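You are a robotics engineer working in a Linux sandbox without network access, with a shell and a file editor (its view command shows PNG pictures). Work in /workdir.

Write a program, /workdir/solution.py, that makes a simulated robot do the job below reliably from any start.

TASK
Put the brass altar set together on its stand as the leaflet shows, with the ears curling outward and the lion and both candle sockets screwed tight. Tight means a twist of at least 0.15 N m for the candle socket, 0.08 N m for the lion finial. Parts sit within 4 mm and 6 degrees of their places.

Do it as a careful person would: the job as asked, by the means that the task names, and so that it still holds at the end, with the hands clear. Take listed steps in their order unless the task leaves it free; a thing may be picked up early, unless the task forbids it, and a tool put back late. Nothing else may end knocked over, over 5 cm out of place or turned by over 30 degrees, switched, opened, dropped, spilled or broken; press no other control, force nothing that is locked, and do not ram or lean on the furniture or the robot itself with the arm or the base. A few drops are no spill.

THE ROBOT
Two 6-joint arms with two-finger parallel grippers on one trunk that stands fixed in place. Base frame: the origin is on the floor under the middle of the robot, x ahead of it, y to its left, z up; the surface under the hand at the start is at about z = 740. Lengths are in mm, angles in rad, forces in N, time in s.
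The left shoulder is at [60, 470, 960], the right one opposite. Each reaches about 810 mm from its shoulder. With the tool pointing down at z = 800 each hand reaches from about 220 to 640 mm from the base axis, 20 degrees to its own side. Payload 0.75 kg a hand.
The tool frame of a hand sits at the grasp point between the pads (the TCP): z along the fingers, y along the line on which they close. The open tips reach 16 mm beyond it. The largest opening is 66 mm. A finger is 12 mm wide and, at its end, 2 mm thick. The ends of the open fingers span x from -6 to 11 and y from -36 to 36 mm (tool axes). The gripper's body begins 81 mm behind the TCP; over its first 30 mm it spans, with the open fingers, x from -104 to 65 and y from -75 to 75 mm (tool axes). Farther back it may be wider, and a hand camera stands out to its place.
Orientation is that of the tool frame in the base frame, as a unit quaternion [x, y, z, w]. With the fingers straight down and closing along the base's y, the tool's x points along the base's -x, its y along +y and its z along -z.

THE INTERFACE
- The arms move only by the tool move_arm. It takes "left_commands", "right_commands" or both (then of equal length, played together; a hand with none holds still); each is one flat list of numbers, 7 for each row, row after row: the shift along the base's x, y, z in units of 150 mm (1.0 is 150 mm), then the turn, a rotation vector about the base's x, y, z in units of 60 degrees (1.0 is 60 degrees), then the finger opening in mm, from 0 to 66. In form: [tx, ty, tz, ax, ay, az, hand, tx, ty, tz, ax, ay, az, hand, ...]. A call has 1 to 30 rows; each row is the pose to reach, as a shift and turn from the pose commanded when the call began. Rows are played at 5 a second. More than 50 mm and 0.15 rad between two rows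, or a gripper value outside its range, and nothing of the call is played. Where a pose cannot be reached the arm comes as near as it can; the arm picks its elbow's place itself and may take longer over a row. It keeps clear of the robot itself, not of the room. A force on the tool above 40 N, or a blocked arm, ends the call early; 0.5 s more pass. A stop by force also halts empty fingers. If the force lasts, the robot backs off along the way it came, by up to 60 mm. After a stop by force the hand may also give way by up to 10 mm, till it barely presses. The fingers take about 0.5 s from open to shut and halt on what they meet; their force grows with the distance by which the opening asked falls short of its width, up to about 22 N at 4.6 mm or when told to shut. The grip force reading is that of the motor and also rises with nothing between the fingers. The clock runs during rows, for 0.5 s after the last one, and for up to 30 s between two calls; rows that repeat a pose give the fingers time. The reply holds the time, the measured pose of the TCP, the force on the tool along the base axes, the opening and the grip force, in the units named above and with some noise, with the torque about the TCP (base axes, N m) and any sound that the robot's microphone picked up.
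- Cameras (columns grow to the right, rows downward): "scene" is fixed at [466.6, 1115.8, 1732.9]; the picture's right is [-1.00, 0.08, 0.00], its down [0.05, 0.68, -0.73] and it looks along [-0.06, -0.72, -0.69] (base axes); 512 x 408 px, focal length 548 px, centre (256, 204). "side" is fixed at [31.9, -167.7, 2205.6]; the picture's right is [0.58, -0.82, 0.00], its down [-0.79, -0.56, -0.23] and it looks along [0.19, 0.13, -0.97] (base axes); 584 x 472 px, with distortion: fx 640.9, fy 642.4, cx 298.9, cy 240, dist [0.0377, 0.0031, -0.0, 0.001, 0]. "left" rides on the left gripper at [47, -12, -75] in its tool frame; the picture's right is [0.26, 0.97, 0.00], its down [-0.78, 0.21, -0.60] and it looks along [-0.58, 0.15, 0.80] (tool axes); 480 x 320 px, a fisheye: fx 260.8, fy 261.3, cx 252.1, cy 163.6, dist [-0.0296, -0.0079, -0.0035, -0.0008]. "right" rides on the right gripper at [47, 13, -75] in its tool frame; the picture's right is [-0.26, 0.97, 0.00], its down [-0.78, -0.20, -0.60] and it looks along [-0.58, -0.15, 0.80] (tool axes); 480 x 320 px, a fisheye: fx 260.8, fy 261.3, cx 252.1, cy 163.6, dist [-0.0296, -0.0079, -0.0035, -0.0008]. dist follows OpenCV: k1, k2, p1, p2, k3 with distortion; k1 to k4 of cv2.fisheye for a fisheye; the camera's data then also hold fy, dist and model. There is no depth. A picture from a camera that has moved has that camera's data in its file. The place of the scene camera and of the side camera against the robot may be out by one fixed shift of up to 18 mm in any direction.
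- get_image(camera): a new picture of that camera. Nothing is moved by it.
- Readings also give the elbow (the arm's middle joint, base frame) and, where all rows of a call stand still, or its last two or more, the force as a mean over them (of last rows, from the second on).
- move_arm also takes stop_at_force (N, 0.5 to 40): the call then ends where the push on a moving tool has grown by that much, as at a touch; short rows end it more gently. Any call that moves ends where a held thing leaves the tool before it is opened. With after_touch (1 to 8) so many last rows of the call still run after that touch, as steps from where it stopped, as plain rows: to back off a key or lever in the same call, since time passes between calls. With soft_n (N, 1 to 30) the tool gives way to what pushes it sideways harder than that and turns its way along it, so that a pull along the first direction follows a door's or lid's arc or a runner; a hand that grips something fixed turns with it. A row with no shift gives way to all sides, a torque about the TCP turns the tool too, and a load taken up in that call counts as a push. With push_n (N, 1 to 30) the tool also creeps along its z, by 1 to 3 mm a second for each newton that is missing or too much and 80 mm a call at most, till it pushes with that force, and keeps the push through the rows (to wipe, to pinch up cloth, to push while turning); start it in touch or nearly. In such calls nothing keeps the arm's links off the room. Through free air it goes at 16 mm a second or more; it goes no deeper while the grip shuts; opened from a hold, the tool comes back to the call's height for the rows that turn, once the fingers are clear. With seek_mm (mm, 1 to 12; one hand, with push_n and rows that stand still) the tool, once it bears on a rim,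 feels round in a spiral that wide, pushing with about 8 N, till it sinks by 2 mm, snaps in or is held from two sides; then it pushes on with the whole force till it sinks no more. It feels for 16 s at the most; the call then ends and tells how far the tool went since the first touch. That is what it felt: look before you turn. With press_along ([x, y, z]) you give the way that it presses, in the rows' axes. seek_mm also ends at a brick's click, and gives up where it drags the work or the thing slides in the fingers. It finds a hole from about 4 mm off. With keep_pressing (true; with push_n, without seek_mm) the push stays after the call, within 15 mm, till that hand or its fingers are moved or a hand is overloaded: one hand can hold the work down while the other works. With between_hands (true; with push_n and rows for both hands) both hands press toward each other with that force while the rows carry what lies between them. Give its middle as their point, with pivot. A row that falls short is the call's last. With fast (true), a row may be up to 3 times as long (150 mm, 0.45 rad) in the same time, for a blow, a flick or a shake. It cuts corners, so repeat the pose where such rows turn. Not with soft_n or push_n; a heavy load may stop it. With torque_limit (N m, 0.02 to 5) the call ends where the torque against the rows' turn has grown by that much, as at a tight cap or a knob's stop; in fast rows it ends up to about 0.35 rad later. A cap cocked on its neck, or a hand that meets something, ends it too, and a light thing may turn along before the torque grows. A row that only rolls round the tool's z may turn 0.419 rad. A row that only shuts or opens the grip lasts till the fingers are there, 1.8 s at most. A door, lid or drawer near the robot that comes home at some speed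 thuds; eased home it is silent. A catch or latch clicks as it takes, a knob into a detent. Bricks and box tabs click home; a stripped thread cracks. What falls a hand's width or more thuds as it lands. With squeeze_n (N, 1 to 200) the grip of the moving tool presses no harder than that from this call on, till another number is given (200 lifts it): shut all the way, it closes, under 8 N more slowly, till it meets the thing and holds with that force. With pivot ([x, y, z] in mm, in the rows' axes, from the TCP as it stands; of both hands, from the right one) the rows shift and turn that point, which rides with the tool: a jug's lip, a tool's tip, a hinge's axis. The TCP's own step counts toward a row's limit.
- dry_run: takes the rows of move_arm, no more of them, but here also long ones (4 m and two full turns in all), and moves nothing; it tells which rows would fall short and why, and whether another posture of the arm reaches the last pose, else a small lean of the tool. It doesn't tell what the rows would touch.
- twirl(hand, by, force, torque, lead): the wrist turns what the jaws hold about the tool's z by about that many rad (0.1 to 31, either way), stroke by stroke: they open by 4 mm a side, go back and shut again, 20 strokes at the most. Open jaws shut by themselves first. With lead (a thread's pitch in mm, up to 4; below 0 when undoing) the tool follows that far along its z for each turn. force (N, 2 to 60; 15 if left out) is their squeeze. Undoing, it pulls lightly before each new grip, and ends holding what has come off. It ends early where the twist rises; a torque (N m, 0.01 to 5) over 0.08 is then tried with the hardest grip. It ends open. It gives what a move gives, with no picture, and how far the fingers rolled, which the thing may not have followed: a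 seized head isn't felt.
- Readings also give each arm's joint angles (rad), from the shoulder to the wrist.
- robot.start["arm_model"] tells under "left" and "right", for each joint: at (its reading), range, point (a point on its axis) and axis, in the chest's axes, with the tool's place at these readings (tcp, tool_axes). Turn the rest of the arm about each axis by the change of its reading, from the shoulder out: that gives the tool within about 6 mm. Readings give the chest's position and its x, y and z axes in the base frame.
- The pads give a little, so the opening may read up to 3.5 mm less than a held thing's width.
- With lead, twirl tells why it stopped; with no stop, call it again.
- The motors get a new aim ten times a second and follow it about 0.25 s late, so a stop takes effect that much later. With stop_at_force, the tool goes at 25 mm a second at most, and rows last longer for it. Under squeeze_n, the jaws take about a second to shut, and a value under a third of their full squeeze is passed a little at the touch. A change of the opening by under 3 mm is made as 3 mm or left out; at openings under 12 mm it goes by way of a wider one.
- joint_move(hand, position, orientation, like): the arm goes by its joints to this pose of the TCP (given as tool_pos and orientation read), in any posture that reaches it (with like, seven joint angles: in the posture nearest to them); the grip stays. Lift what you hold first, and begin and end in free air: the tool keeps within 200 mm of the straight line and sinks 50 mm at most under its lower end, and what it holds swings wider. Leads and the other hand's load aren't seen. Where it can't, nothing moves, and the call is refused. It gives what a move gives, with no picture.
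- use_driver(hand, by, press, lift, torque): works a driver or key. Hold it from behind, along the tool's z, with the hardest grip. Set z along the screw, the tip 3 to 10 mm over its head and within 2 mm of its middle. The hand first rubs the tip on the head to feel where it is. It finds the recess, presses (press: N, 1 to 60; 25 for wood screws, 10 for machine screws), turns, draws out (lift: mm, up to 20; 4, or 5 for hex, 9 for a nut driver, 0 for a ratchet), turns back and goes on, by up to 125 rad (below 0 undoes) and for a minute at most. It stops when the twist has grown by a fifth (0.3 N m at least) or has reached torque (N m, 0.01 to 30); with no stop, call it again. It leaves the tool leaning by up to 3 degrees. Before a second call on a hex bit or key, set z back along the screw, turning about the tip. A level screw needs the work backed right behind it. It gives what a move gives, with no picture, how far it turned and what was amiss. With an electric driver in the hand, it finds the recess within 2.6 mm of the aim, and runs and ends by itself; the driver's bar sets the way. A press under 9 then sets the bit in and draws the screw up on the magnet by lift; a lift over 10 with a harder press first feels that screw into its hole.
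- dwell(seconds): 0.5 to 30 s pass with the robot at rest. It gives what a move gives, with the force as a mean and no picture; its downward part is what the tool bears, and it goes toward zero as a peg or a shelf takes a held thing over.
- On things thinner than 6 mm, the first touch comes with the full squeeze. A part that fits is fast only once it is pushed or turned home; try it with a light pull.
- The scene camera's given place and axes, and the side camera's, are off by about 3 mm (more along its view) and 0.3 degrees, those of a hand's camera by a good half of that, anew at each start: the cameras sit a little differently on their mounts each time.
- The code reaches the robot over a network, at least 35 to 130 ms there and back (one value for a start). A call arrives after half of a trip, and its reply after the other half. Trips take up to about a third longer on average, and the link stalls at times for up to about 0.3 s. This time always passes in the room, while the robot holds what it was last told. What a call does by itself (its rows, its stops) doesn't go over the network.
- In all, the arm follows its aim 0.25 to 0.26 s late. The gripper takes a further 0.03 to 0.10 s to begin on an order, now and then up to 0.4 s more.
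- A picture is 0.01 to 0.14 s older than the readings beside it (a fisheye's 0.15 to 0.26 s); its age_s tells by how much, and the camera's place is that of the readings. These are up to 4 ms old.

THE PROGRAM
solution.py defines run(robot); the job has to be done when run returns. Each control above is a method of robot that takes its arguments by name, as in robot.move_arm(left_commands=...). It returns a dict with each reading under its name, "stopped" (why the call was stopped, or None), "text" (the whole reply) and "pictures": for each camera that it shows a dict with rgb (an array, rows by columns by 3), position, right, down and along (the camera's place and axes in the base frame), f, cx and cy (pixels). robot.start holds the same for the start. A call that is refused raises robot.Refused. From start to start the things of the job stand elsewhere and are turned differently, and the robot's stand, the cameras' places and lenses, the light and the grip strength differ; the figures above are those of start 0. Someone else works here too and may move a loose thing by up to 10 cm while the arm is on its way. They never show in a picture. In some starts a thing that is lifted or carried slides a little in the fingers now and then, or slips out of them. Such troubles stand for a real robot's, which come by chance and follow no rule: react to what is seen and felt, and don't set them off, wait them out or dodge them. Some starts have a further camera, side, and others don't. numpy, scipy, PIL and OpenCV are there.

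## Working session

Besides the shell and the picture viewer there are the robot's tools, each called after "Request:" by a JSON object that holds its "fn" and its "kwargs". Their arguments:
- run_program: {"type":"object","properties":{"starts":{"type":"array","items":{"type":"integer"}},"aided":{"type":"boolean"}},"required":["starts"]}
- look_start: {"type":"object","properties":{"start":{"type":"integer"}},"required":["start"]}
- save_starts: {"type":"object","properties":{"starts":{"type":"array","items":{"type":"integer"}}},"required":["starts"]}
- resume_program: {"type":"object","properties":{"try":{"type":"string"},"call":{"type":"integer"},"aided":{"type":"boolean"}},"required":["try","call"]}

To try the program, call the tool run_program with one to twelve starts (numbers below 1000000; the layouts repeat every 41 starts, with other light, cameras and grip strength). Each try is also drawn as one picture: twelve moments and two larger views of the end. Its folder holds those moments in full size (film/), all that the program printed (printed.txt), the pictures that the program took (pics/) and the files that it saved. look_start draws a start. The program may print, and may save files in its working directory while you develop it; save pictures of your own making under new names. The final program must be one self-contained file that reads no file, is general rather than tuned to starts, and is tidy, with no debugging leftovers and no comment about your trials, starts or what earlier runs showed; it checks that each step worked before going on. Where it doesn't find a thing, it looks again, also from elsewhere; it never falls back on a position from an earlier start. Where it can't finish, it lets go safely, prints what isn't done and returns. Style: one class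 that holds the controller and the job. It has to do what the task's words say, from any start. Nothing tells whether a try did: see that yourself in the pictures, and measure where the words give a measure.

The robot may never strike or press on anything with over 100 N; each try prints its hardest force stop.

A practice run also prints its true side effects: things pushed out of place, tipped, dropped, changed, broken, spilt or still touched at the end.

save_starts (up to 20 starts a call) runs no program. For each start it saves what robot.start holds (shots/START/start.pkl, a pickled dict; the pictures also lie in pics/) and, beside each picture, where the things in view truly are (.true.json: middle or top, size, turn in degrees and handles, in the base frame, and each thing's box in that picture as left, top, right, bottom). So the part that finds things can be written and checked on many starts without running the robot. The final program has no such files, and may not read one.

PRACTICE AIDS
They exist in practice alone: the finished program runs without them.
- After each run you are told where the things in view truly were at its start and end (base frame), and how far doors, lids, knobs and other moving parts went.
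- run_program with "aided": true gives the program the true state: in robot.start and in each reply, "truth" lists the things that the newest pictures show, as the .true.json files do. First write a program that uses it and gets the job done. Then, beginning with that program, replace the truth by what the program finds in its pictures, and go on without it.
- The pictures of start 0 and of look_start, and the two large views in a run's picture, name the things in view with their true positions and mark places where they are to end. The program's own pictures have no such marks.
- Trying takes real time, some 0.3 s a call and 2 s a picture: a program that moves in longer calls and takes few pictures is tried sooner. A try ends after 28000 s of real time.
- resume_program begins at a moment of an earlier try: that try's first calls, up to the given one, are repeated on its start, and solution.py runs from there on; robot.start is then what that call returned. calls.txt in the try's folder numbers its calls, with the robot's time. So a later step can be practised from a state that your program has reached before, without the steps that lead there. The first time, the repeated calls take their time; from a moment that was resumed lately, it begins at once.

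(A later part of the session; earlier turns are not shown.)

```bash
cd /workdir; cat src/g_work.py
```

```text
    # ------------------------------------------------------------ looking

    def survey(self):
        """Pictures of the whole table from both hands."""
        cams = []
        for arm, other in (self.arms, self.arms[::-1]):
            self.swing(other, [REST * MIRROR[other.hand]], opening=66)
            for q in SURVEY * MIRROR[arm.hand]:
                self.swing(arm, [q], opening=66)
                cams.append(self.picture(arm))
        return cams

    def study(self, cams):
        if not self.find_stand(cams):
            raise RuntimeError("the stand isn't to be seen")
        self.search(cams)
        self.reabsorb(cams)
        self.search(cams)
        self.search(cams, split=True)
        self.map_room([self.pose_camera(cam) for cam in cams])

    def follow(self, cams, thing, reach):
        """Fits a thing to the last of these pictures. Where they bear it out clearly better after a shift within a
        reach, it is taken to have shifted. Notes how well they bear it out."""
        before, frame, start = self.belief(), PADS if thing.holder else pose(thing.T[:3, 3]), thing.T
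        self.loosen([thing], 0.02 * SLIDE * bool(thing.holder) if reach is None else 0.07 * reach, frame)
        self.absorb(cams[-1], [thing])
        stay = thing.proof = self.borne_out(cams, thing)
        if reach is None or stay > (0.9 if thing.holder else 0.55):
            return
        best = self.belief()
        self.believe(before)
        carrier, shape = self.tool(thing.holder) if thing.holder else np.eye(4), thing.form.mesh
        views = [self.pose_camera(cam, thing) for cam in cams]
        poses = [best_pose(views, shape, carrier @ start, carrier @ frame, reach, self.rng, 5)[0]]
        poses += [raised(carrier @ start, share * reach[5]) for share in (-1.4, -0.9, -0.45, 0.5, 1.1) if reach[5] > 2]
        if thing.holder:
            poses += [carrier @ about(frame, pose(turn=(0, side * reach[1], 0))) @ start for side in (-0.5, 0.5)]
        for T in poses:
            self.believe(before)
            self.put(thing, inverse(carrier) @ T, np.minimum(0.2 * reach, spread(3, 1.5)), thing.holder, frame)
            for cam in cams:
                self.absorb(cam, [thing])
            proof = self.borne_out(cams, thing)
            if proof > max(stay + 0.1 + 0.13 / len(cams), thing.proof, 0.25):
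                thing.proof, best = proof, self.belief()
        self.believe(best)
        if thing.proof > stay: self.say("shifted", thing.kind, round(stay, 2), round(thing.proof, 2), twist_of(inverse(frame) @ thing.T @ inverse(start) @ frame) / spread(1, 1))  # dev

    def look(self, arm, thing=None, reach=None, also=()):
        """Takes a picture and learns from it; a thing may be sought in it within a reach. A loose thing that several
        pictures in a row don't show has been moved."""
        cam = self.picture(arm)
        self.absorb(cam, [other for other in self.things if other is not thing])
        if thing:
            self.follow([*also, cam], thing, reach)
        for other in self.things:
            if not (other is thing or other.lost or other.holder or other.seat or other.fit is None):
                other.missed = (other.missed + 1) * (other.fit < 0.15 and self.borne_out([cam], other) < 0.1)
                if other.missed > 2:
                    self.lose(other)
                    if other is self.stand:
                        raise RuntimeError("the stand has been moved")
        return cam

    def lose(self, thing):
        """Notes that a thing isn't where it was. The rack and what stands in it are lost together."""
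        self.say("lost", thing.kind, thing.T[:3, 3])  # dev
        rack = self.rack
        racked = [rack] + [other for other in self.things[2:] if not (other.lost or other.holder or rack.lost)
                           and (abs(carry(inverse(rack.T), other.T[:3, 3])) < (100, 20, 12)).all()]
        for other in racked if any(thing is other for other in racked) else [thing]:
            other.lost = True
        self.unseat(thing)

    def seek(self, thing):
        """Looks for a lost thing round the place where it was last, then all over the table, and then closely at
        whatever shows its colour."""
        cams, free = [], [arm for arm in self.arms if not arm.held]

        def seen_near(x, y):
            spot, lines = np.array([x, y, TABLE_Z + 20]), []
            for arm in sorted(free, key=lambda arm: length(SHOULDER[arm.hand][:3, 3] - spot)):
                self.park(self.other(arm))
                for steep in (1.0, 0.75, 0.75):
                    q = self.viewpoint(arm, [spot], lines[-2:], steep, 260.0)
                    if q is not None:
                        self.travel(arm, q, 66)
                        cams.append(self.look(arm))
                        lines.append(unit((spot - cams[-1].T[:3, 3]) * [1, 1, 0]))
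                if self.found(cams, thing):
                    return True
            return False

        if thing.T[0, 3] and seen_near(*thing.T[:2, 3]):
            return
        for arm in free[::-1]:
            self.park(self.other(arm))
            for q in SURVEY * MIRROR[arm.hand]:
                if self.route(arm, q, 66)[0] > -8:
                    self.travel(arm, q, 66)
                    cams.append(self.look(arm))
            if self.found(cams, thing):
                return
        blobs = self.blobs([self.pose_camera(cam) for cam in cams], (thing.form.stuff,), 7, False)
        if not any(seen_near(*blob.middle) for blob in sorted(blobs, key=lambda blob: -len(blob.cells))[:4]):
            raise RuntimeError(f"the {thing.kind} isn't to be seen")

    def found(self, cams, thing):
        for split in (False, True):
            if cams and thing.lost:
                self.search(cams, split)
        if not thing.lost: self.say("found", thing.kind, thing.T[:3, 3], "lean", round(lean_of(thing.T) / DEG))  # dev
        return not thing.lost

    # ------------------------------------------------------------ taking and placing

    def move(self, arm, *goals, **options):
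        """A straight move that has to get there."""
        stopped = self.line(arm, *goals, **options)
        if stopped or length(self.tool(arm)[:3, 3] - goals[-1][:3, 3]) > 9:
            raise RuntimeError(f"the {arm.hand} hand was stopped short")

    def settle(self, arm, target, within, tries=3):
        """Brings the tool to a pose, as closely as its readings tell."""
        for _ in range(tries):
            miss = twist_of(inverse(target) @ self.tool(arm))
            if length(miss[3:]) < within and length(miss[:3]) < 1.2 * within * DEG:
                break
            self.move(arm, target, speed=12.0)

    def leave(self, arm):
        """Takes a hand out of the narrow place that it is in."""
        steps, arm.way_out = arm.way_out, []
        goals = list(itertools.accumulate(steps, lambda T, step: raised(T, *step), initial=self.tool(arm)))[1:]
        if goals:
            self.line(arm, *goals, speed=10.0)

    def reach_for(self, arm, thing, grasp, width, up):
        """Brings the open fingers round a thing, to the tool pose grasp in its frame, and looks at it on the way."""
        reach = spread((0, 0, 15 * (thing.form.turns < 3)), (12, 12, 0))
        reach = SLIDE if thing.holder else 0.3 * reach if thing.seat else reach
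        known, back = self.where(thing), 35 if up else 45
        self.travel(arm, self.joints(arm, raised(known @ grasp, up, back)), opening_for(width))
        self.look(arm, thing, reach)
        self.say("near", thing.kind, round(thing.proof, 2), thing.fit and round(thing.fit, 2), "moved", twist_of(inverse(known) @ self.where(thing)) / spread(1, 1))  # dev
        if not thing.holder and thing.fit is not None and thing.proof + 0.5 * thing.fit < 0.35:
            self.lose(thing)
            raise RuntimeError(f"the {thing.kind} is no longer where it was")
        self.settle(arm, raised(self.where(thing) @ grasp, up, back), 2.5)
        arm.way_out = [(up, back)]
        self.move(arm, self.where(thing) @ grasp, speed=10.0)
        self.look(arm, thing, 0.4 * reach)
        self.say("at", round(thing.proof, 2), "off", twist_of(inverse(self.where(thing) @ grasp) @ self.tool(arm)) / spread(1, 1))  # dev
        self.settle(arm, self.where(thing) @ grasp, 1.0, 2)

    def shut(self, arm, thing, hold):
        """Shuts the fingers on a thing, and checks by their gap that they have it."""
        before = self.tool(arm)  # dev
        self.fingers(arm, 0)
        self.say("gap", arm.gap, "of", hold.width, "moved", twist_of(inverse(before) @ self.tool(arm))[3:])  # dev
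        if not hold.least < arm.gap < hold.width + 6.5:
            raise RuntimeError(f"the fingers missed the {thing.kind}")

    def take_over(self, arm, thing, hold):
        """Notes that a thing now rides in the fingers, which have centred it."""
        T = inverse(self.tool(arm)) @ self.where(thing)
        T = at(y=-carry(T, hold.point)[1]) @ T
        self.put(thing, T, spread((1.0, 1.5, 2.0), (0.8, 0.3, 0.6)), arm, pose(carry(T, hold.point)))
        arm.held, arm.hold, arm.first_gap, arm.misses = thing, hold, arm.gap, 0

    def unseat(self, thing):
        if thing.seat:
            thing.seat.thing, thing.seat.done, thing.seat = None, False, None

    def left_behind(self, cam, thing, start):
        """Whether a picture shows a thing that was to be lifted rather at its start than in the fingers."""
        before, holder, proof = self.belief(), thing.holder, thing.proof
        self.set_down(thing, start, 3.0)
        self.follow([cam], thing, spread((2, 2, 0), (12, 12, 0)))
        if thing.proof > max(proof, 0.2) + 0.15:
            return True
        self.believe(before)
        thing.holder, thing.proof = holder, proof
        return False

    def pick(self, arm, thing, hold):
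        costs, places = self.pick_costs(arm, thing, [hold])
        grasp = inverse(thing.T) @ places[costs.argmin()] @ hold.T
        self.park(self.other(arm))
        self.shunned.append((thing, arm, hold))
        self.reach_for(arm, thing, grasp, hold.width, 35)
        self.shut(arm, thing, hold)
        start, seat = thing.T, thing.seat
        self.take_over(arm, thing, hold)
        self.unseat(thing)
        arm.way_out = [((seat.rise if seat else 15) + 20, 0)]
        if seat and seat.snug:
            return self.release(arm, seat)
        self.leave(arm)
        cam = self.look(arm, thing, SLIDE)
        self.say("held", round(thing.proof, 2), "in hand", twist_of(grasp @ thing.T) / spread(1, 1), "gap", arm.gap)  # dev
        if thing.proof < 0.4 and self.left_behind(cam, thing, start):
            arm.held, arm.way_out = None, [(35, 35)]
            raise RuntimeError(f"the {thing.kind} slid through the fingers")
        self.shunned.pop()

    def slide(self, arm, thing, hold, turn, place):
        """Drags a thing to another place on the table, with most of its weight on the hand."""
        self.park(self.other(arm))
        self.shunned.append((thing, arm, hold))
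        self.reach_for(arm, thing, turn @ hold.T, hold.width, 35)
        self.shut(arm, thing, hold)
        start, grasp = self.tool(arm), inverse(thing.T) @ self.tool(arm)
        arm.press = -6.0 * thing.form.kg
        self.line(arm, raised(start, 2), raised(place @ grasp, 2), speed=8.0, learn=False)
        self.say("slid", twist_of(inverse(place) @ self.tool(arm) @ inverse(grasp)) / spread(1, 1), "F", arm.force, "gap", arm.gap)  # dev
        arm.press, end = 0.0, self.tool(arm)
        self.line(arm, raised(end, start[2, 3] - end[2, 3] - 1), speed=5.0, learn=False)
        self.fingers(arm, opening_for(hold.width))
        T, known = self.tool(arm) @ inverse(grasp), thing.T
        self.set_down(thing, at(*T[:2, 3], known[2, 3], yaw_of(T @ inverse(known))) @ pose(-known[:3, 3]) @ known, 4.0)
        self.leave(arm)
        self.look(arm, thing, spread((0, 0, 20), (15, 15, 0)))
        self.say("dragged", round(thing.proof, 2), twist_of(inverse(place) @ thing.T) / spread(1, 1))  # dev
        self.shunned.pop()

    def hand_over(self, arm, T, hold):
        """Holds a thing out at a pose, where the other hand takes it."""
        thing, taker = arm.held, self.other(arm)
        self.park(taker)
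        self.travel(arm, self.joints(arm, T @ inverse(thing.T)))
        self.look(arm, thing, SLIDE)
        self.settle(arm, T @ inverse(thing.T), 3.0)
        self.reach_for(taker, thing, hold.T, hold.width, 0)
        self.shut(taker, thing, hold)
        taker.way_out, arm.way_out, arm.held = [], [(0, 45)], None
        self.take_over(taker, thing, hold)
        self.fingers(arm, opening_for(arm.hold.width))
        self.look(arm, thing, SLIDE)
        self.leave(arm)
        self.look(taker, thing, SLIDE)
        self.say("taken", round(thing.proof, 2), "in hand", twist_of(hold.T @ thing.T) / spread(1, 1), "gap", taker.gap)  # dev

    def offset(self, thing, seat):
        """Where a thing's foot is against its seat, along the base's axes."""
        return self.where(thing)[:3, 3] - self.goal(seat)[:3, 3]

    def over(self, seat, thing, height):
        """The tool pose that has the held thing at a height over its seat."""
        return raised(self.goal(seat) @ seat.turn @ inverse(thing.T), height)

    def align(self, arm, seat, lines):
        """Brings the held thing just over its seat's mouth, while the other hand watches from the side, across
        the lines of sight that have been used."""
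        thing, viewer = arm.held, self.other(arm)
        self.look(arm, thing, SLIDE)
        self.settle(arm, self.over(seat, thing, seat.rise + 7), 1.5, 2)
        own = self.look(arm, thing)
        foot = self.where(thing)[:3, 3]
        points = [foot + 4 * UP, foot - 11 * UP, carry(self.where(thing), thing.form.mesh.middle)]
        lines += [] if lines else [unit(foot - own.T[:3, 3])]
        q = self.viewpoint(viewer, points, lines[-2:], 0.3) if seat.base else None
        if q is not None:
            self.travel(viewer, q, 66)
            before, proof = self.offset(thing, seat), thing.proof  # dev
            cam = self.look(viewer, thing, SLIDE, [own])
            lines.append(unit(foot - cam.T[:3, 3]))
            self.say("view", round(proof, 2), round(thing.proof, 2), length(foot - cam.T[:3, 3]).round(), "cos", (lines[-1] @ lines[0]).round(2), "changed", self.offset(thing, seat) - before)  # dev
        for attempt in range(6):
            self.move(arm, *(self.over(seat, thing, seat.rise + gap) for gap in (10, 3)), speed=5.0, rest=3)
            self.look(arm if q is None or attempt % 2 else viewer, thing)
            self.say("hover", self.offset(thing, seat) - seat.rise * UP, "lean", (lean_of(self.where(thing)) / DEG).round(1))  # dev
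            miss, tilt = length(self.offset(thing, seat)[:2]), lean_of(inverse(self.goal(seat)) @ self.where(thing))
            if miss < seat.play * (1 + 0.1 * attempt) and tilt < (1.3 + 0.2 * attempt) * DEG:
                break
< truncated lines 277-344 >
... np.inf:
            raise RuntimeError(f"there is no place for the {thing.kind}")
        self.place(arm, spot_at(poses[np.argmin(costs + 0.1 * carry(poses, thing.form.mesh.middle)[:, 2])]))
        self.lose(thing)

    def let_go(self, arm, seat):
        """Opens the fingers. A thing that is in its seat comes to rest there, within its play."""
        thing, T, doubt = arm.held, self.where(arm.held), spread(2, 1.5)
        if seat.base:
            offset = self.offset(thing, seat)
            shift = np.r_[offset[:2] / max(1, length(offset[:2]) / 1.5), max(offset[2], 0) if seat.snug else seat.rest]
            T = at(*self.goal(seat)[:3, 3] + shift, yaw_of(T))
            tilt = 1.5 if thing.kind in ("ear", "candle") else 0.2
            doubt = spread((tilt, tilt, 1.5 * (thing.form.turns < 3)), (0.9, 0.9, 0.4 + seat.snug))
            thing.seat, seat.thing, seat.turned, seat.run = seat, thing, 0.0, 0.0
        arm.held = None
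        self.put(thing, T, doubt, frame=pose(T[:3, 3]))
        self.jog(seat)
        self.fingers(arm, opening_for(arm.hold.width))

    def jog(self, seat):
        """Allows that the things under a seat have been pushed about in their play, together and singly."""
        bases = self.bases_of(seat)
        for base in bases:
            self.loosen([base], spread((0.03, 0.03, 0.2 * (base.form.turns < 3)), (0.2, 0.2, 0.03)))
        stack = sorted((base for base in bases if base.kind != "stand"), key=lambda base: base.T[2, 3])
        if stack:
            self.loosen(stack, spread((0.15, 0.15, 0.6 * (stack[0].form.turns < 3)), (0.5, 0.5, 0.03)))

    def sits(self, seat, arm):
        """Whether a part is seen to sit in its seat. In doubt, a hand looks at it from elsewhere."""
        thing, lines = seat.thing, []
        for _ in range(3):
            offset, upright = self.offset(thing, seat), lean_of(thing.T) < 5 * DEG
            if thing.proof > 0.2 and upright and length(offset[:2]) < 3.5 and offset[2] < seat.rest + 3:
                return True
            top = carry(thing.T, thing.form.mesh.V.max(0) * UP)
            q = self.viewpoint(arm, [top], lines, 0.5) if len(lines) < 2 else None
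            if q is not None:
                self.travel(arm, q, 66)
                lines.append(unit(top - self.look(arm, thing, spread(6, 6)).T[:3, 3]))
                self.say("checked", thing.kind, round(thing.proof, 2), self.offset(thing, seat), round(lean_of(thing.T) / DEG, 1))  # dev
        if thing.proof < 0.2:
            self.lose(thing)
        return False

    # ------------------------------------------------------------ screwing

    def turn(self, arm, axis, angle, speed, **options):
        """Turns the tool clockwise about an upright axis. Returns why it stopped and how far it turned."""
        start = self.tool(arm)
        way = self.joints(arm, about(axis, at(yaw=-np.linspace(0, angle, 60))) @ start)
        stopped = self.play(arm, self.paced(arm, np.unwrap(way, axis=0), speed), learn=False, **options)
        return stopped, (20 * DEG - yaw_of(self.tool(arm) @ inverse(start))) % (2 * np.pi) - 20 * DEG

    def stroke(self, arm, thing, span, left, drags, steps, need):
        """Turns a gripped part by up to an angle while pressing on it. It goes in small steps, so many at first and
        whenever the twist rises. Drags collects the wrist's twists while the part runs freely. Returns the angle,
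        and whether the part took the twist that is needed, with nothing left of its thread: a leaning hand may
        bind earlier."""
        thread, axis, start = thing.form.thread, pose(thing.T[:3, 3]), self.tool(arm)[2, 3]
        turned, twists, borne, firm = 0.0, [], [0.0, 0.0], False
        press, late = thread.press[0] + 3 * bool(steps), left < span + 180 * DEG
        while span - turned > 3 * DEG and not firm:
            arm.press = min(press + 2 * sum(twist > 0.08 for twist in twists), thread.press[1])
            if steps:
                stopped, angle = self.turn(arm, axis, 3.5 * DEG, 12.0, rest=1)
            else:
                stopped, angle = self.turn(arm, axis, min(span - turned, 180 * DEG), 38.0, rest=1,
                                           torque_limit=0.07 if late else 0.2)
            along = -self.tool(arm)[:3, 2]
            turned += angle
            twists.append((arm.torque @ along - np.median(drags)) / along[2])
            borne.append(min(twists[-1], thread.purchase * (arm.force[2] + 8)))
            ended = turned > left - 10 * DEG
            firm = twists[-1] > 0.45 or ended and np.mean(borne[-3:]) > need
            self.say("turned", round(turned / DEG), "of", round(left / DEG), "twist", round(twists[-1], 2), "F", arm.force[2], "gap", arm.gap, "z", round(self.tool(arm)[2, 3] - axis[2, 3], 1))  # dev
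            if (stopped and "torque" not in stopped or arm.gap < thread.holds[0].width - 5
                    or self.tool(arm)[2, 3] < start - 9):
                break
            if not stopped and not steps and not late:
                drags.append(arm.torque @ along)
            steps = 3 if stopped or twists[-1] > 0.07 else max(steps - 1, 0)
        arm.press = 0.0
        self.play(arm, arm.q[None], learn=False, rest=1)
        return turned, firm and ended

    def thread_left(self, seat):
        """The most that a part may still have to run down its thread. One that faces a way shows it exactly. The
        longer the hand has turned beyond the thread's length, the sooner its end is believed."""
        turns = seat.thing.form.thread.turns
        if seat.thing.form.turns == 1:
            seat.run -= wrap(seat.run + yaw_of(inverse(self.goal(seat) @ seat.turn) @ seat.thing.T))
        return 2 * np.pi * turns - seat.run - np.interp(seat.turned - turns, (0.5, 1.5), (0, 30 * DEG))

    def on_thread(self, seat):
        """Whether a part stands on its thread and, if it has been turned for a while, has gone down it."""
        if not (seat.thing and seat.thing.form.thread):
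            return False
        offset = self.offset(seat.thing, seat)
        return length(offset[:2]) < 8 if offset[2] < seat.rest - 1 else length(offset[:2]) < 3.5 and seat.turned < 3

    def screw(self, seat):
        """Screws the part that stands on its thread down, stroke by stroke, until it takes a firm twist at the
        thread's end, and does so again with a new grip. There a whole candlestick turns along, which limits the
        twist."""
        thing, thread, faces = seat.thing, seat.thing.form.thread, seat.thing.form.turns == 1
        arm, hold, yaws = self.best_stroke(seat)
        self.say("screw", arm.hand, "pitch", np.round(lean_of(hold.T @ DOWN) / DEG), "span", round((yaws[0] - yaws[-1]) / DEG))  # dev
        self.park(self.other(arm))
        drags, firm, binds, last, reach = [0.1], 0, 0, None, spread((0, 0, 25 * faces), (2, 2, 2))
        limit = max(seat.turned, thread.turns) + 2
        while firm < 2:
            if seat.turned > limit or binds > 2 or not self.on_thread(seat):
                raise RuntimeError(f"the {thing.kind} doesn't get tight")
            first = 0
            if thread.flats is not None:
                off = abs(wrap(yaws[:-6, None] - yaw_of(thing.T) - thread.flats, np.pi)).min(1)
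                first = np.argmin(np.maximum(off, 8 * DEG) + 0.12 * (yaws[0] - yaws[:-6]))
            poses = pose(thing.T[:3, 3]) @ at(yaw=yaws) @ hold.T
            if last is not None:
                way = self.joints(arm, poses[first:max(last, first) + 1][::-1])
                self.swing(arm, way, 42.0)
                self.look(arm, thing, reach)
                self.say("stroke", "off", self.offset(thing, seat), "yaw", round(yaw_of(thing.T) / DEG), "total", round(seat.turned * 360), "left", round(self.thread_left(seat) / DEG), "proof", round(thing.proof, 2))  # dev
                self.settle(arm, pose(thing.T[:3, 3]) @ at(yaw=yaws[first]) @ hold.T, 1.2, 2)
            else:
                self.reach_for(arm, thing, inverse(thing.T) @ poses[first], hold.width + 2, 35)
            self.shut(arm, thing, hold)
            left, beyond = self.thread_left(seat), seat.turned - thread.turns
            angle, took = self.stroke(arm, thing, yaws[first] - yaws[-1], left, drags, 5 * (left < 30 * DEG),
                                      np.interp(beyond, (0.3, 0.9), thread.firm))
            firm = firm * (angle < 50 * DEG or beyond > 0.2) + took
            binds = (binds + 1) * (angle < 15 * DEG and not took)
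            self.fingers(arm, opening_for(hold.width + 2), 2)
            last = min(first + int(angle / (5 * DEG)), len(yaws) - 1)
            run = np.clip(angle - LOST_MOTION * (not faces), 0, max(left, 0))
            seat.turned, seat.run = seat.turned + max(angle, 20 * DEG) / (2 * np.pi), seat.run + run
            thing.T = thing.T @ at(z=-run / (2 * np.pi), yaw=-run * faces)
            self.loosen([thing], spread((0.2, 0.2, 8 * faces), (0.5, 0.5, 0.25)))
            self.jog(seat)
        self.leave(arm)
        self.look(arm, thing, reach)
        self.say("tight", "total", round(seat.turned * 360), "off", self.offset(thing, seat), "yaw", round(yaw_of(thing.T) / DEG), "left", round(self.thread_left(seat) / DEG, 1))  # dev
        home = self.thread_left(seat) < 4 * DEG or not faces
        seat.done = self.sits(seat, arm) and self.offset(thing, seat)[2] < 2 and home

    # ------------------------------------------------------------ the job

    def next_leg(self, seats):
        """A thing for one of these seats, which are for one kind of part, and its first leg."""
        things = [thing for thing in self.all_of(seats[0].kind) if not (thing.seat and thing.seat.done or thing.lost)]
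        legs = [[self.plan(thing, seat, relay=False) for seat in seats] for thing in things]
        pairings = [list(zip(range(len(things)), order)) for order in itertools.permutations(range(len(seats)))]
        pairs = min(pairings, key=lambda pairs: sum(min(legs[t][s].cost, 12) for t, s in pairs))
        t, s = min(pairs, key=lambda pair: (not things[pair[0]].holder, not things[pair[0]].seat,
                                            legs[pair[0]][pair[1]].cost))
        return things[t], self.plan(things[t], seats[s]) if legs[t][s].cost > RELAY_COST + 1.5 else legs[t][s]

    def carry_out(self, thing, leg):
        """Takes a thing along a leg of its way, unless it sits so in the fingers that the leg needs a new plan."""
        if leg.cost == np.inf and thing.holder:
            return self.put_aside(thing.holder)
        if leg.cost == np.inf:
            raise RuntimeError(f"no hand can bring the {thing.kind} to its place")
        self.say("leg", thing.kind, leg.arm.hand, "cost", round(leg.cost, 2), "pitch", np.round(lean_of(leg.hold.T @ DOWN) / DEG), "width", leg.hold.width, "swap" if hasattr(leg, "swap") else "slide" if hasattr(leg, "slide") else "relay" if leg.seat.base is None else "")  # dev
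        if hasattr(leg, "slide"):
            return self.slide(leg.arm, thing, leg.hold, *leg.slide)
        picked = not thing.holder
        if picked:
            self.pick(leg.arm, thing, leg.hold)
        if not thing.holder:
            return
        if hasattr(leg, "swap"):
            self.hand_over(leg.arm, *leg.swap)
        elif not picked or self.seat_costs(leg.arm, thing, leg.seat, [self.grip_on(thing)]).min() < leg.cost + 2:
            self.place(leg.arm, leg.seat)

    def hemmed_in(self):
        """A loose thing that the parts before it would put out of reach, and its leg to a better place."""
        for thing in self.things[2:]:
            if not (thing.lost or thing.seat or thing.kind == "ear"):
                last = max(k for k, seat in enumerate(self.seats) if seat.kind == thing.kind)
                ghosts = [entry for seat in self.seats[:last] if not seat.thing
                          for entry in placed(KINDS[seat.kind].solids, self.goal(seat))]
                holds = thing.form.holds
                with self.supposing(ghosts):
                    later = min((self.pick_costs(arm, thing, holds)[0].min(1) + [hold.cost for hold in holds]).min()
                                for arm in self.arms)
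                leg = self.plan(thing, None, ghosts=ghosts) if later > 4.5 and ghosts else None
                if leg and leg.cost < later + RELAY_COST:
                    return thing, leg
        return None

    def step(self):
        """Does the next piece of the job."""
        if self.room is None:
            return self.study(self.survey())
        kind = next(seat.kind for seat in self.seats if not seat.done)
        seats = [seat for seat in self.seats if seat.kind == kind and not seat.done]
        held = next((arm.held for arm in self.arms if arm.held), None)
        needed = {seat.kind for seat in self.seats if not seat.done}
        lost = [thing for thing in self.things if thing.lost and thing.kind in needed]
        loose = [seat for seat in seats if self.on_thread(seat)]
        self.mark(kind)  # dev
        if self.stand.lost:
            self.seek(self.stand)
        elif held:
            self.carry_out(*(self.next_leg(seats) if held.kind == kind else (held, self.plan(held, None))))
        elif lost:
            self.seek(lost[0])
        elif loose:
            self.screw(loose[0])
        else:
            self.carry_out(*(kind in ("burner", "foot") and self.hemmed_in() or self.next_leg(seats)))

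    def recover(self):
        """Brings the hands out of where something went wrong."""
        for arm in self.arms:
            arm.press = 0.0
            if not arm.held and arm.opening < 1:
                self.fingers(arm, opening_for(max(arm.gap, arm.hold.width if arm.hold else 0)))
            self.leave(arm)

    def attempt(self, action):
        """Gets the hands free and does something. Returns whether that went well."""
        try:
            self.recover()
            action()
            return True
        except (RuntimeError, self.robot.Refused) as mishap:
            print(f"Setback: {mishap}.")
            self.say("SETBACK", mishap)  # dev
            return False

    def stand_back(self):
        """Sets down what is still held and takes both hands away."""
        for arm in self.arms:
            while arm.held:
                self.carry_out(arm.held, self.plan(arm.held, None))
        for arm in self.arms:
            self.park(arm)

    def work(self):
        most, tries = 0, 0
        while tries < TRIES and not all(seat.done for seat in self.seats):
            self.attempt(self.step)
            done = sum(seat.done for seat in self.seats)
            most, tries = max(most, done), (tries + 1) * (done <= most)
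        if self.room is not None:
            any(self.attempt(self.stand_back) for _ in range(3))
        undone = [seat.kind for seat in self.seats if not seat.done]
        print("Not done: " + ", ".join(undone) + "." if undone else "The altar set is together.")


def run(robot):
    AltarJob(robot).work()
```

```bash
cd /workdir; cat src/f_plan.py; cat dev/t4.py; cat dev/ed.py
```

```text
    # ------------------------------------------------------------ planning

    def solids(self, without=()):
        """The solids of the things that stand about."""
        return self.ghosts + [entry for thing in self.things for entry in placed(thing.form.solids, thing.T)
                              if not (thing.lost or thing.holder or any(thing is other for other in without))]

    @contextlib.contextmanager
    def supposing(self, ghosts):
        """Plans as if these solids stood there already."""
        self.ghosts = list(ghosts)
        yield
        self.ghosts = []

    def fixed_solids(self, arm, parked=False):
        """The table, the robot's platform and the other arm, as it stands or at its rest."""
        other = self.other(arm)
        links = self.links(other, REST * MIRROR[other.hand] if parked else None)
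        limbs = [(links[5] @ at(-20, 0, -105), np.array([88, 78, 122]), 30)]
        limbs += [(links[link] @ at(z=150), np.array([55, 55, 195]), 55) for link in (1, 2)]
        return [solid(2000, 2000, 0, TABLE_Z)] + ROBOT_SOLIDS + limbs

    def free_space(self, T, balls, solids):
        """For each pose, how far balls that ride on it are from the solids and from things that aren't of the job."""
        cells = np.rint((carry(T, balls[:, :3]) - np.r_[GRID[0, 0], TABLE_Z + CELL]) / (2 * CELL)).astype(int)
        room = self.room[tuple(np.moveaxis(np.clip(cells, 0, np.array(self.room.shape) - 1), -1, 0))]
        return np.minimum(clearance(T, balls, solids), (room - balls[:, 3] - CELL).min(-1))

    def strain(self, arm, P, load=0.0, limit=LIFTING):
        """How awkward tool poses are for an arm's joints, and for its shoulder's motor under a load."""
        q = self.joints(arm, P)
        ends = (ramp(q - LOWER, *MARGINS[0]) + ramp(UPPER - q, *MARGINS[1])).sum(-1) + ramp(wrist_lead(q), 65, 100)
        if load > HEAVY:
            ends = ends + ramp(limit - weight_torques(q, load)[..., 1], 0, limit - LIFTING + 1.4)
        return 1.5 * ends + 2 * ramp(q[..., 4], 7 * DEG, 28 * DEG) + 0.15 * q[..., 3] ** 2 + 0.03 * q[..., 5] ** 2

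    def crowding(self, arm, P, opening, thing, bases):
        """How closely the arm passes other things at these tool poses; the fingers may be near the thing's bases."""
        fixed, others = self.fixed_solids(arm, True), self.solids([thing, *bases])
        below = [entry for base in bases for entry in placed(base.form.solids, base.T)]
        cost = 2 * ramp(self.free_space(P, GRIPPER_BALLS, fixed + others + below), 3, 25)
        rows = np.flatnonzero(np.isfinite(cost))
        P, fingers = P[rows], finger_balls(opening)
        links = self.links(arm, self.joints(arm, P))
        cost[rows] += (2 * ramp(self.free_space(P, fingers, others + fixed[1:]), 1.5, 14)
                       + 0.5 * ramp(clearance(P, fingers, below + fixed[:1]), 0, 5)
                       + sum(ramp(self.free_space(links[link], balls, fixed + others + below), 8, 35)
                             for link, balls in LINK_BALLS))
        return cost

    def grip_costs(self, arm, thing, places, holds, rise, bases=(), keep=24, limit=LIFTING):
        """The cost of each hold at each place, and of the way up from it, for each of the places' like turns."""
        P = places[:, None] @ np.array([hold.T for hold in holds])[:, None]
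        stages = [(0, 0), (rise + 20, 0), (35, 35), (17, 17)] + [(h, 0) for h in np.arange(25, rise + 10, 30)]
        cost = self.strain(arm, P, thing.form.kg, limit)
        for stage in stages[1:3]:
            rows = np.isfinite(cost)
            cost[rows] = np.maximum(cost[rows], self.strain(arm, raised(P[rows], *stage)))
        cost[cost > np.sort(cost, -1)[..., min(keep, cost.shape[-1]) - 1, None]] = np.inf
        widths, worst = np.array([hold.width for hold in holds])[:, None], np.zeros(cost.shape)
        for width, stage in itertools.product(np.unique(widths), stages):
            rows = np.isfinite(cost + worst) & (widths == width)
            if rows.any():
                worst[rows] = np.maximum(worst[rows], self.crowding(arm, raised(P[rows], *stage), opening_for(width),
                                                                    thing, bases))
        return cost + worst

    def goal(self, seat):
        if seat.base is None:
            return seat.T
        return (seat.base.thing.T if seat.base.thing else self.goal(seat.base)) @ seat.T

    def turns_at(self, seat, thing):
        """The ways in which a thing may be turned in a seat. The lion may face either ear."""
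        count = 2 if thing.kind == "lion" and seat.base else thing.form.turns
        return at(yaw=np.arange(count) * 2 * np.pi / count)

    def bases_of(self, seat):
        """The things under a seat."""
        bases = [] if seat.base is None else [seat.base.thing] + self.bases_of(seat.base)
        return bases + [s.thing for s in self.seats if seat.base is s.base and s.done and s.T[2, 3] < seat.T[2, 3]]

    def pick_costs(self, arm, thing, holds):
        """What each hold costs at a thing's like turns, and those turns. Weight beside a grip twists the pads."""
        places = thing.T @ at(yaw=np.arange(thing.form.turns) * 2 * np.pi / thing.form.turns)
        bases, rise = (self.bases_of(thing.seat), thing.seat.rise) if thing.seat else ([], 15)
        bases = bases + [self.rack] * (not self.rack.lost and thing.kind in RACKED)
        levers = length((np.array([hold.point for hold in holds]) - thing.form.mesh.V.mean(0)) @ thing.T[:2, :3].T)
        costs = self.grip_costs(arm, thing, places[None], holds, rise, bases)[0]
        return costs + (thing.form.kg * levers[:, None] / 8) ** 2, places

    def seat_costs(self, arm, thing, seat, holds):
        places = self.goal(seat) @ self.turns_at(seat, thing)
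        return self.grip_costs(arm, thing, places[None], holds, seat.rise, self.bases_of(seat), limit=LOWERING)[0]

    def sway(self, arm, thing, seat, holds, starts):
        """The cost of tilting a heavy thing, which would swing in the pads, on the way from its start to a seat."""
        tools = np.array([hold.T for hold in holds])[:, None]
        first = self.joints(arm, starts[..., None, :, :] @ tools)
        last = self.joints(arm, self.goal(seat) @ self.turns_at(seat, thing) @ tools)
        tilt = lean_of(self.tool(arm, (first + last) / 2) @ inverse(tools))
        return (thing.form.kg > HEAVY) * (tilt / (28 * DEG)) ** 2

    @staticmethod
    def grip_on(thing):
        """The hold in which a thing truly is."""
        return Rec(T=inverse(thing.T), width=thing.holder.hold.width)

    def spare_places(self, thing, count):
        """Poses at which a thing could be set down on the table."""
        form = thing.form
        cells = GRID[::2, ::2][self.bare > form.mesh.radius + 15]
        cells = cells[(cells[:, 0] > 240) & (length(cells - (400, 0)) < 520)]
        cells = cells[self.rng.permutation(len(cells))[:12 * count]]
        apart = clearance(at(*cells.T, TABLE_Z + 10), np.zeros((1, 4)), self.solids([thing]), 150.0)
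        cells = cells[apart > form.footing + 22][:count]
        yaws = self.rng.uniform(0, 2 * np.pi, len(cells))
        return at(*cells.T, TABLE_Z, yaws) @ self.rng.choice(form.steady, len(cells))

    def relay_costs(self, thing, holds):
        """Places on the table, and what each hold costs each arm there."""
        places = self.spare_places(thing, 60 if thing.form.turns > 2 else 240)
        turned = places[:, None] @ at(yaw=np.arange(thing.form.turns) * 2 * np.pi / thing.form.turns)
        costs = [self.grip_costs(arm, thing, turned, holds, 15, keep=2).min(2) for arm in self.arms]
        return places, np.stack(costs, 1)

    def swap_costs(self, thing, holds):
        """Poses in the air, and for each pair of a left and a right hold the best pose to change hands and its cost."""
        count = 1500
        poses = pose(self.rng.uniform((280, -200, 860), (560, 250, 1060), (count, 3)),
                     Rotation.from_quat(self.rng.normal(size=(count, 4))).as_rotvec())
        tools, solids = np.array([hold.T for hold in holds]), self.solids([thing])
        costs, hand = [], np.r_[GRIPPER_BALLS[::2], finger_balls(30)[::4]]
        for arm in self.arms:
            P = poses @ tools[:, None]
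            cost = self.strain(arm, P)
            cost[cost > 1.5] = np.inf
            rows = np.isfinite(cost)
            space = self.free_space(P[rows], hand, solids + self.fixed_solids(arm)[:-3])
            cost[rows] += self.strain(arm, raised(P[rows], 0, 45)) + ramp(space, 35, 40)
            costs.append(cost + 0.004 * (poses[:, 2, 3] - 860))
        balls = [np.r_[GRIPPER_BALLS + [0, 0, 0, 10], finger_balls(opening_for(hold.width)), finger_balls(hold.width)]
                 for hold in holds]
        spots = [carry(hold.T, b[:, :3]) for hold, b in zip(holds, balls)]
        total, best = np.full((2, len(holds), len(holds)), np.inf)
        for h, k in itertools.product(range(len(holds)), repeat=2):
            both = costs[0][h] + costs[1][k]
            if tools[h, :3, 2] @ tools[k, :3, 2] < 0.2 and both.min() < 3:
                apart = (cdist(spots[h], spots[k]) - balls[h][:, 3:] - balls[k][:, 3]).min()
                total[h, k], best[h, k] = both.min() + ramp(apart, 3, 10), both.argmin()
        return poses[np.where(np.isfinite(total), best, 0).astype(int)], total

    def pinches(self, arm, thing):
        """The best of many level pinches across the middle of a small lying thing, which may turn in them. They may
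        be a little off the middle where the arm gets no farther."""
        points = carry(thing.T, thing.form.mesh.V)
        middle, low, high = (points.min(0) + points.max(0)) / 2, (-4, -9, 0, 0, 0), (4, 9, 4, 360 * DEG, 50 * DEG)
        ahead, side, up, yaw, pitch = self.rng.uniform(low, high, (120000, 5)).T
        P = at(*middle, yaw) @ pose(np.c_[ahead, side, up], pitch[:, None] * [0, -1, 0]) @ DOWN @ at(-2.5, 0, -12)
        own = 1.5 + np.minimum(ahead - 2, 0) ** 2 / 6 + side ** 2 / 60 + up ** 2 / 10
        cost = self.strain(arm, P)
        rows = np.flatnonzero(np.isfinite(cost))[:5000]
        P, own, cost = P[rows], own[rows], cost[rows]
        own += ramp(clearance(P, finger_balls(66), placed(thing.form.solids, thing.T)), 0, 6)
        cost += own + self.crowding(arm, P, 66, thing, [])
        least, back = 0.75 * np.ptp(thing.form.mesh.V, axis=0).min(), inverse(thing.T)
        return [Rec(T=back @ P[k], point=carry(back, middle), width=52, least=least, cost=own[k])
                for k in np.argsort(cost)[:min(12, np.isfinite(cost).sum())]]

    def pinch_leg(self, arm, thing, places, onward):
        """The best way to pinch a lying thing and lay it down with the same side up, where it can be taken well."""
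        holds, alike = self.pinches(arm, thing), places[:, 2, :3] @ thing.T[2, :3] > 0.9
        if not (holds and alike.any()):
            return Rec(cost=np.inf)
        costs = self.grip_costs(arm, thing, np.r_[thing.T[None], places[alike]][:, None], holds, 15)[..., 0]
        costs = costs[0] + costs[1:] + onward[alike, None] + [hold.cost + self.shun(thing, arm, hold) for hold in holds]
        p, h = np.unravel_index(np.argmin(costs), costs.shape)
        return Rec(cost=costs[p, h], arm=arm, hold=holds[h], seat=spot_at(places[alike][p]))

    def slide_leg(self, thing, ends, ghosts):
        """The best way to drag a thing straight along the table, to where it can be lifted."""
        form, count = thing.form, 400
        moves = at(*self.rng.uniform(-260, 260, (2, count)), 0, self.rng.normal(0, 15, count) * DEG)
        places = about(pose(thing.T[:3, 3]), moves) @ thing.T
        ways = np.array([between(thing.T, place, np.linspace(0, 1, 16)) for place in places])
        cells = np.rint((ways[:, -1, :2, 3] - GRID[0, 0]) / (2 * CELL)).astype(int)
        space = self.free_space(ways[:, 1:], form.balls, self.solids([thing]) + ROBOT_SOLIDS).min(1)
        keep = (space > 5) & (self.bare[tuple(np.clip(cells, 0, np.array(self.bare.shape) - 1).T)] > 45)
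        ways, turns = ways[keep], at(yaw=np.arange(form.turns) * 2 * np.pi / form.turns)
        holds, legs = form.drags, [Rec(cost=np.inf)]
        if not len(ways):
            return legs[0]
        with self.supposing(ghosts):
            onward = np.min([self.grip_costs(arm, thing, ways[:, -1, None] @ turns, form.holds, 15).min(2) + end
                             for arm, end in zip(self.arms, ends)], (0, 2))
        onward += (RELAY_COST + ramp(space[keep], 5, 20) + 0.005 * length(moves[keep, :3, 3])
                   + 2 * abs(yaw_of(moves[keep])))
        for arm, turn in itertools.product(self.arms, turns):
            costs = self.grip_costs(arm, thing, ways[:, ::5] @ turn, holds, -10, limit=DRAGGING).max(2)
            costs += onward[:, None] + [hold.cost + self.shun(thing, arm, hold) for hold in holds]
            for p, h in np.argwhere(costs <= costs.min(initial=1e3))[:1]:
                legs.append(Rec(cost=costs[p, h], arm=arm, hold=holds[h], slide=(turn, ways[p, -1])))
        return min(legs, key=lambda leg: leg.cost)

    def shun(self, thing, arm, hold):
        """The cost of a grip for the times that it has failed."""
        return 0.7 * sum(entry[0] is thing and entry[1] is arm and abs(entry[2].T - hold.T)[:3, :3].max() < 0.1
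                         and length(entry[2].T[:3, 3] - hold.T[:3, 3]) < 3 for entry in self.shunned)

    def plan(self, thing, seat, relay=True, ghosts=()):
        """The cheapest way for a thing to its seat: straight, or with changes of grip on the table or in the air.
        Gives the cost and the first leg: its arm and hold, and the seat, or the pose and hold to change hands in.
        Without a seat, the thing is to go to a place on the table where it can be taken in spite of the ghosts."""
        holds = list(thing.form.holds)
        own = np.array([hold.cost for hold in holds])
        if thing.holder:
            holds.append(self.grip_on(thing))
            own, picks = np.r_[own, np.inf], np.full((2, len(holds)), np.inf)
            picks[HANDS.index(thing.holder.hand), -1], starts = 0, [self.where(thing)] * 2
        else:
            options = [self.pick_costs(arm, thing, holds) for arm in self.arms]
            picks = np.array([costs.min(1) + own for costs, _ in options])
            starts = [places[costs.argmin(1)] for costs, places in options]
        picks += [[self.shun(thing, arm, hold) for hold in holds] for arm in self.arms]
        ends, direct = np.full((2,) + picks.shape, np.inf)
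        for a, arm in enumerate(self.arms if seat else ()):
            costs = self.seat_costs(arm, thing, seat, holds)
            ends[a], direct[a] = costs.min(1), picks[a] + (costs + self.sway(arm, thing, seat, holds, starts[a])).min(1)
        a, h = np.unravel_index(np.argmin(direct), direct.shape)
        legs = [Rec(cost=direct[a, h] + 2.2 * (thing.holder.misses if thing.holder else 0), arm=self.arms[a],
                    hold=holds[h], seat=seat)]
        if relay and legs[0].cost > RELAY_COST + 1.5:
            with self.supposing(ghosts):
                places, there = self.relay_costs(thing, holds)
            poses, swaps = self.swap_costs(thing, holds)
            swaps = np.array([swaps, swaps.T]) + (RELAY_COST if seat and thing.form.kg < HEAVY else np.inf)
            way = RELAY_COST + 0.002 * length(places[:, :3, 3] - self.where(thing)[:3, 3])
            onward = ends if seat else np.zeros(ends.shape)
            for _ in range(3):
                rest = way + (there + own + onward).min((1, 2))
                by_table = there + rest[:, None, None]
                by_air = swaps + (own + onward[::-1])[:, None]
                onward = np.minimum(onward, np.minimum(by_table.min(0, initial=np.inf), by_air.min(2)))
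            if len(places):
                p, a, h = np.unravel_index(np.argmin(by_table + picks), by_table.shape)
                legs.append(Rec(cost=by_table[p, a, h] + picks[a, h], arm=self.arms[a], hold=holds[h],
                                seat=spot_at(places[p])))
            a, h, k = np.unravel_index(np.argmin(by_air + picks[..., None]), by_air.shape)
            legs.append(Rec(cost=by_air[a, h, k] + picks[a, h], arm=self.arms[a], hold=holds[h],
                            swap=(poses[(h, k)[::1 - 2 * a]], holds[k])))
            awkward = not (thing.holder or thing.seat) and picks.min() > 2
            if awkward and thing.form.kg > HEAVY:
                legs.append(self.slide_leg(thing, own + onward, ghosts))
            elif awkward and lean_of(thing.T) > 1:
                legs += [self.pinch_leg(arm, thing, places, rest) for arm in self.arms]
        return min(legs, key=lambda leg: leg.cost)

    def best_stroke(self, seat):
        """The arm, the hold and the falling yaws, 5 degrees apart, of the best stroke for screwing a part."""
        thing, holds, options = seat.thing, seat.thing.form.thread.holds, []
        yaws = -np.arange(144) * 5 * DEG
        places = pose(thing.T[:3, 3]) @ at(yaw=yaws)
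        for arm in self.arms:
            costs = self.grip_costs(arm, thing, places[None, :72], holds, -10, self.bases_of(seat), 72)
            for hold, cost in zip(holds, np.tile(costs[0], 2)):
                smooth = np.r_[False, abs(np.diff(self.joints(arm, places @ hold.T), axis=0)).max(1) < 16 * DEG]
                for limit in (1.5, 2.5, 4.0):
                    first = 0
                    for k in range(144):
                        if cost[k] > limit or not smooth[k]:
                            first = k + 1
                        elif k - first >= 8:
                            effort = 30 / (k - first) + 0.35 * limit + 2 * hold.cost
                            options.append((effort, arm, hold, yaws[first:k + 1]))
        if not options:
            raise RuntimeError(f"no hand can turn the {thing.kind}")
        return min(options, key=lambda option: option[0])[1:]

    def level_ways(self, arm, q):
        """Stops on some ways to these joint angles along which the tool only turns about the upright."""
        start, end = self.tool(arm), self.tool(arm, q)
        yaw, shares, ways = yaw_of(end @ inverse(start)), np.linspace(0, 1, 10), []
        for turn, a, b in itertools.product((yaw, yaw - 2 * np.pi * np.sign(yaw)), *[(0, 25, 50, 90, 140)] * 2):
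            spots = np.linspace(start[:3, 3] + a * UP, end[:3, 3] + b * UP, len(shares))
            ways.append(self.joints(arm, pose(spots) @ at(yaw=turn * shares) @ pose(-start[:3, 3]) @ start))
        return ways

    def route(self, arm, q, opening):
        """The shortest of some ways to these joint angles that keeps clear of everything, and its room to spare.
        An empty hand keeps high; a load stays low, and a heavy one, which would swing in the pads, upright."""
        heavy = arm.held and arm.held.form.kg > HEAVY
        balls = np.r_[GRIPPER_BALLS, finger_balls(arm.gap if arm.held else max(opening, arm.gap))]
        if arm.held:
            balls = np.r_[balls, np.c_[carry(arm.held.T, arm.held.form.balls[:, :3]), arm.held.form.balls[:, 3]]]
        solids, lift = self.solids() + self.fixed_solids(arm), np.array([0, -1, 0.15, 0, 0.85, 0]) * DEG
        ways = [[arm.q + a * lift, q + b * lift] for a, b in itertools.product((0, 3, 6, 10, 15, 22, 30), repeat=2)]
        ways += [[end + self.rng.uniform(0, 35) * lift + self.rng.normal(0, size, 6) * [4, 6, 12, 10, 15, 15] * DEG
                  for end in (arm.q, q)] for size in np.linspace(0.3, 2, 120)]
        ways += self.level_ways(arm, q) if heavy else []
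        ways = [np.array([arm.q, *np.clip(way, *ROOMY), q]) for way in ways]
        best = (-np.inf, None)
        for stops in sorted(ways, key=lambda way: length(np.diff(way, axis=0) * [3, 3, 2, 1, 1, 0.5]).sum()):
            count = np.ceil(length(np.diff(stops, axis=0) * [3, 3, 2, 1, 1, 0.6]) / (6 * DEG)).astype(int) + 1
            way = np.concatenate([np.linspace(*ends, n) for *ends, n in zip(stops, stops[1:], count)])
            links = self.links(arm, way)
            space = np.min([self.free_space(links[link], b, solids) for link, b in LINK_BALLS + [(5, balls)]]
                           + [wrist_lead(way) - 45], 0)
            height = (carry(links[5], balls[:, :3])[..., 2] - balls[:, 3]).min(1) - TABLE_Z
            first, last = (length(links[5][:, :3, 3] - links[5][end, :3, 3]) for end in (0, -1))
            spare = space + 3 - np.minimum(np.minimum(space[0] + 0.15 * first, space[-1] + 0.15 * last), 28)
            if heavy:
                lean = np.arccos(np.clip((links[5] @ arm.held.T)[:, 2, 2], -1, 1))
                spare = np.minimum(spare, 0.5 * (16 - (lean - max(lean[0], lean[-1])) / DEG))
            elif not arm.held:
                wanted = np.minimum(np.minimum(height[0] + 0.6 * first, height[-1] + 0.6 * last), 190)
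                spare = np.minimum(spare, 0.05 * (height - wanted + 30))
            best = max(best, (spare.min() + 3 * min(space.min() - min(space[0], space[-1], 3), 0), stops[1:]),
                       key=lambda entry: entry[0])
            if best[0] >= 0:
                break
        return best

    def travel(self, arm, q, opening=None):
        opening = arm.opening if opening is None else opening
        spare, stops = self.route(arm, q, opening)
        if spare < -3: self.say("travel spare", round(spare, 1))  # dev
        if spare < -20:
            raise RuntimeError(f"the {arm.hand} arm has no free way")
        if self.swing(arm, stops, 24.0 if arm.held else 36.0, opening=opening):
            raise RuntimeError(f"the {arm.hand} arm was stopped on its way")

    def other(self, arm):
        return self.arms[arm is self.arms[0]]

    def park(self, arm):
        if not arm.held and abs(arm.q - REST * MIRROR[arm.hand]).max() > 6 * DEG:
            self.travel(arm, REST * MIRROR[arm.hand])

    def viewpoint(self, arm, points, shunned=(), steep=0.0, nearest=140.0):
        """Joint angles, with a free way there, at which an arm's camera shows some points well: from across the
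        shunned lines of sight, and with a sight that falls by about so much. None if there are none."""
        count, middle = 8000, np.mean(points, 0)
        sight = unit(self.rng.normal(size=(count, 3)))
        sight[:, 2] = -abs(sight[:, 2])
        far = self.rng.uniform(nearest, nearest + 300, count)
        right = unit(cross(sight, self.rng.normal(size=(count, 3))))
        eye = pose(middle - far[:, None] * sight)
        eye[:, :3, :3] = np.stack([right, cross(sight, right), sight], -1)
        P = eye @ pose(turn=(-14 * DEG, 0, 0)) @ inverse(arm.mount)
        q = self.joints(arm, P)
        cost = 0.5 * self.strain(arm, P) + far / 80 + 4 * (sight[:, 2] + steep) ** 2
        cost[((q < ROOMY[0]) | (q > ROOMY[1])).any(1)] = np.inf
        cost += sum(3 * (sight @ line) ** 2 for line in shunned)
        order = np.argsort(cost)[:500]
        order = order[np.isfinite(cost[order])]
        P, eye, cost = P[order], eye[order, :3, 3], cost[order]
        solids, q = self.solids() + self.fixed_solids(arm), self.joints(arm, P)
        links, other = self.links(arm, q), self.other(arm)
        for link, balls in LINK_BALLS + [(5, np.r_[GRIPPER_BALLS, finger_balls(66)])]:
            cost += ramp(self.free_space(links[link], balls, solids), 25, 40)
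        balls = np.r_[GRIPPER_BALLS, finger_balls(other.gap)]
        spots = carry(self.tool(other), balls[:, :3])
        for point in points:
            rays = unit(eye - point)
            reach = np.clip((spots - point) @ rays.T, 0, 500)
            miss = length((spots - point)[:, None] - reach[..., None] * rays) - balls[:, 3:]
            marks = pose(point + rays[:, None] * np.arange(16, 220, 6)[:, None])
            hidden = (miss.min(0) < 1) | (clearance(marks, np.zeros((1, 4)), self.solids(), 5.0).min(1) < 0)
            cost += 6.0 * hidden / len(points)
        return next((q[k] for k in np.argsort(cost)[:6] if np.isfinite(cost[k]) and self.route(arm, q[k], 66)[0] > -8),
                    None)
from off import *
# depth by which the fingers cut the burner's mouth, for wall pinches
ring=lambda a,b,z,c: np.concatenate([np.linspace(p,q,8) for p,q in zip(oblong(a,b,z,c),np.roll(oblong(a,b,z,c),-1,0))])
wall=np.r_[ring(40.6,28,102.6,18.7),ring(35.9,25,102.7,16.2),ring(38.6,26.2,97.3,16.2),ring(35.5,24.9,97,15.6),ring(38.5,26.1,87.7,16.8)]
R=np.array(FINGER_RINGS)
def cut(T,gap):
    p=carry(inverse(T),wall); z=p[:,2]; x0,x1,y0,y1=[np.interp(z,R[:,0],R[:,k]) for k in (1,2,3,4)]
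    y=abs(p[:,1])-gap/2
    return np.min([p[:,0]-x0,x1-p[:,0],y-y0,y1-y,16-z],0).max()
for pitch in (20,35,50,60,66):
  for y,z in ((0,95),(-4,97),(-4,99),(-4,101),(-4,103),(0,101),(0,103),(-8,101)):
    out=[]
    for s,yaw in ((1,90),(-1,90),(1,270),(-1,270)):
        T=grips((37.5,0,z),5,[s*pitch],[yaw],9)[0].T; T=at(y=y*-np.sign(T[1,2]))@T
        tip=carry(T,[(-1.1,0,16),(8.8,0,16)])[:,2].min()
        lift=next(h for h in np.arange(0,20,.5) if cut(raised(T,h),21)<0)
        out.append((float(lift),round(102.6-float(tip),1)))
    print(pitch,y,z,out[:2])
A,B,C,D,E,F,G=['/workdir/src/'+f for f in 'a_geom.py b_see.py c_arm.py d_parts.py e_job.py f_plan.py g_work.py'.split()]
def sub(p,a,b,n=1):
    s=open(p).read(); assert s.count(a)>=1,(p,a); open(p,'w').write(s.replace(a,b) if n==0 else s.replace(a,b,n))
def swap(p,first,until,new):
    """Replaces the text from first up to (not including) until."""
    s=open(p).read(); i=s.index(first); j=len(s) if until is None else s.index(until,i+1); open(p,'w').write(s[:i]+new+s[j:])
```

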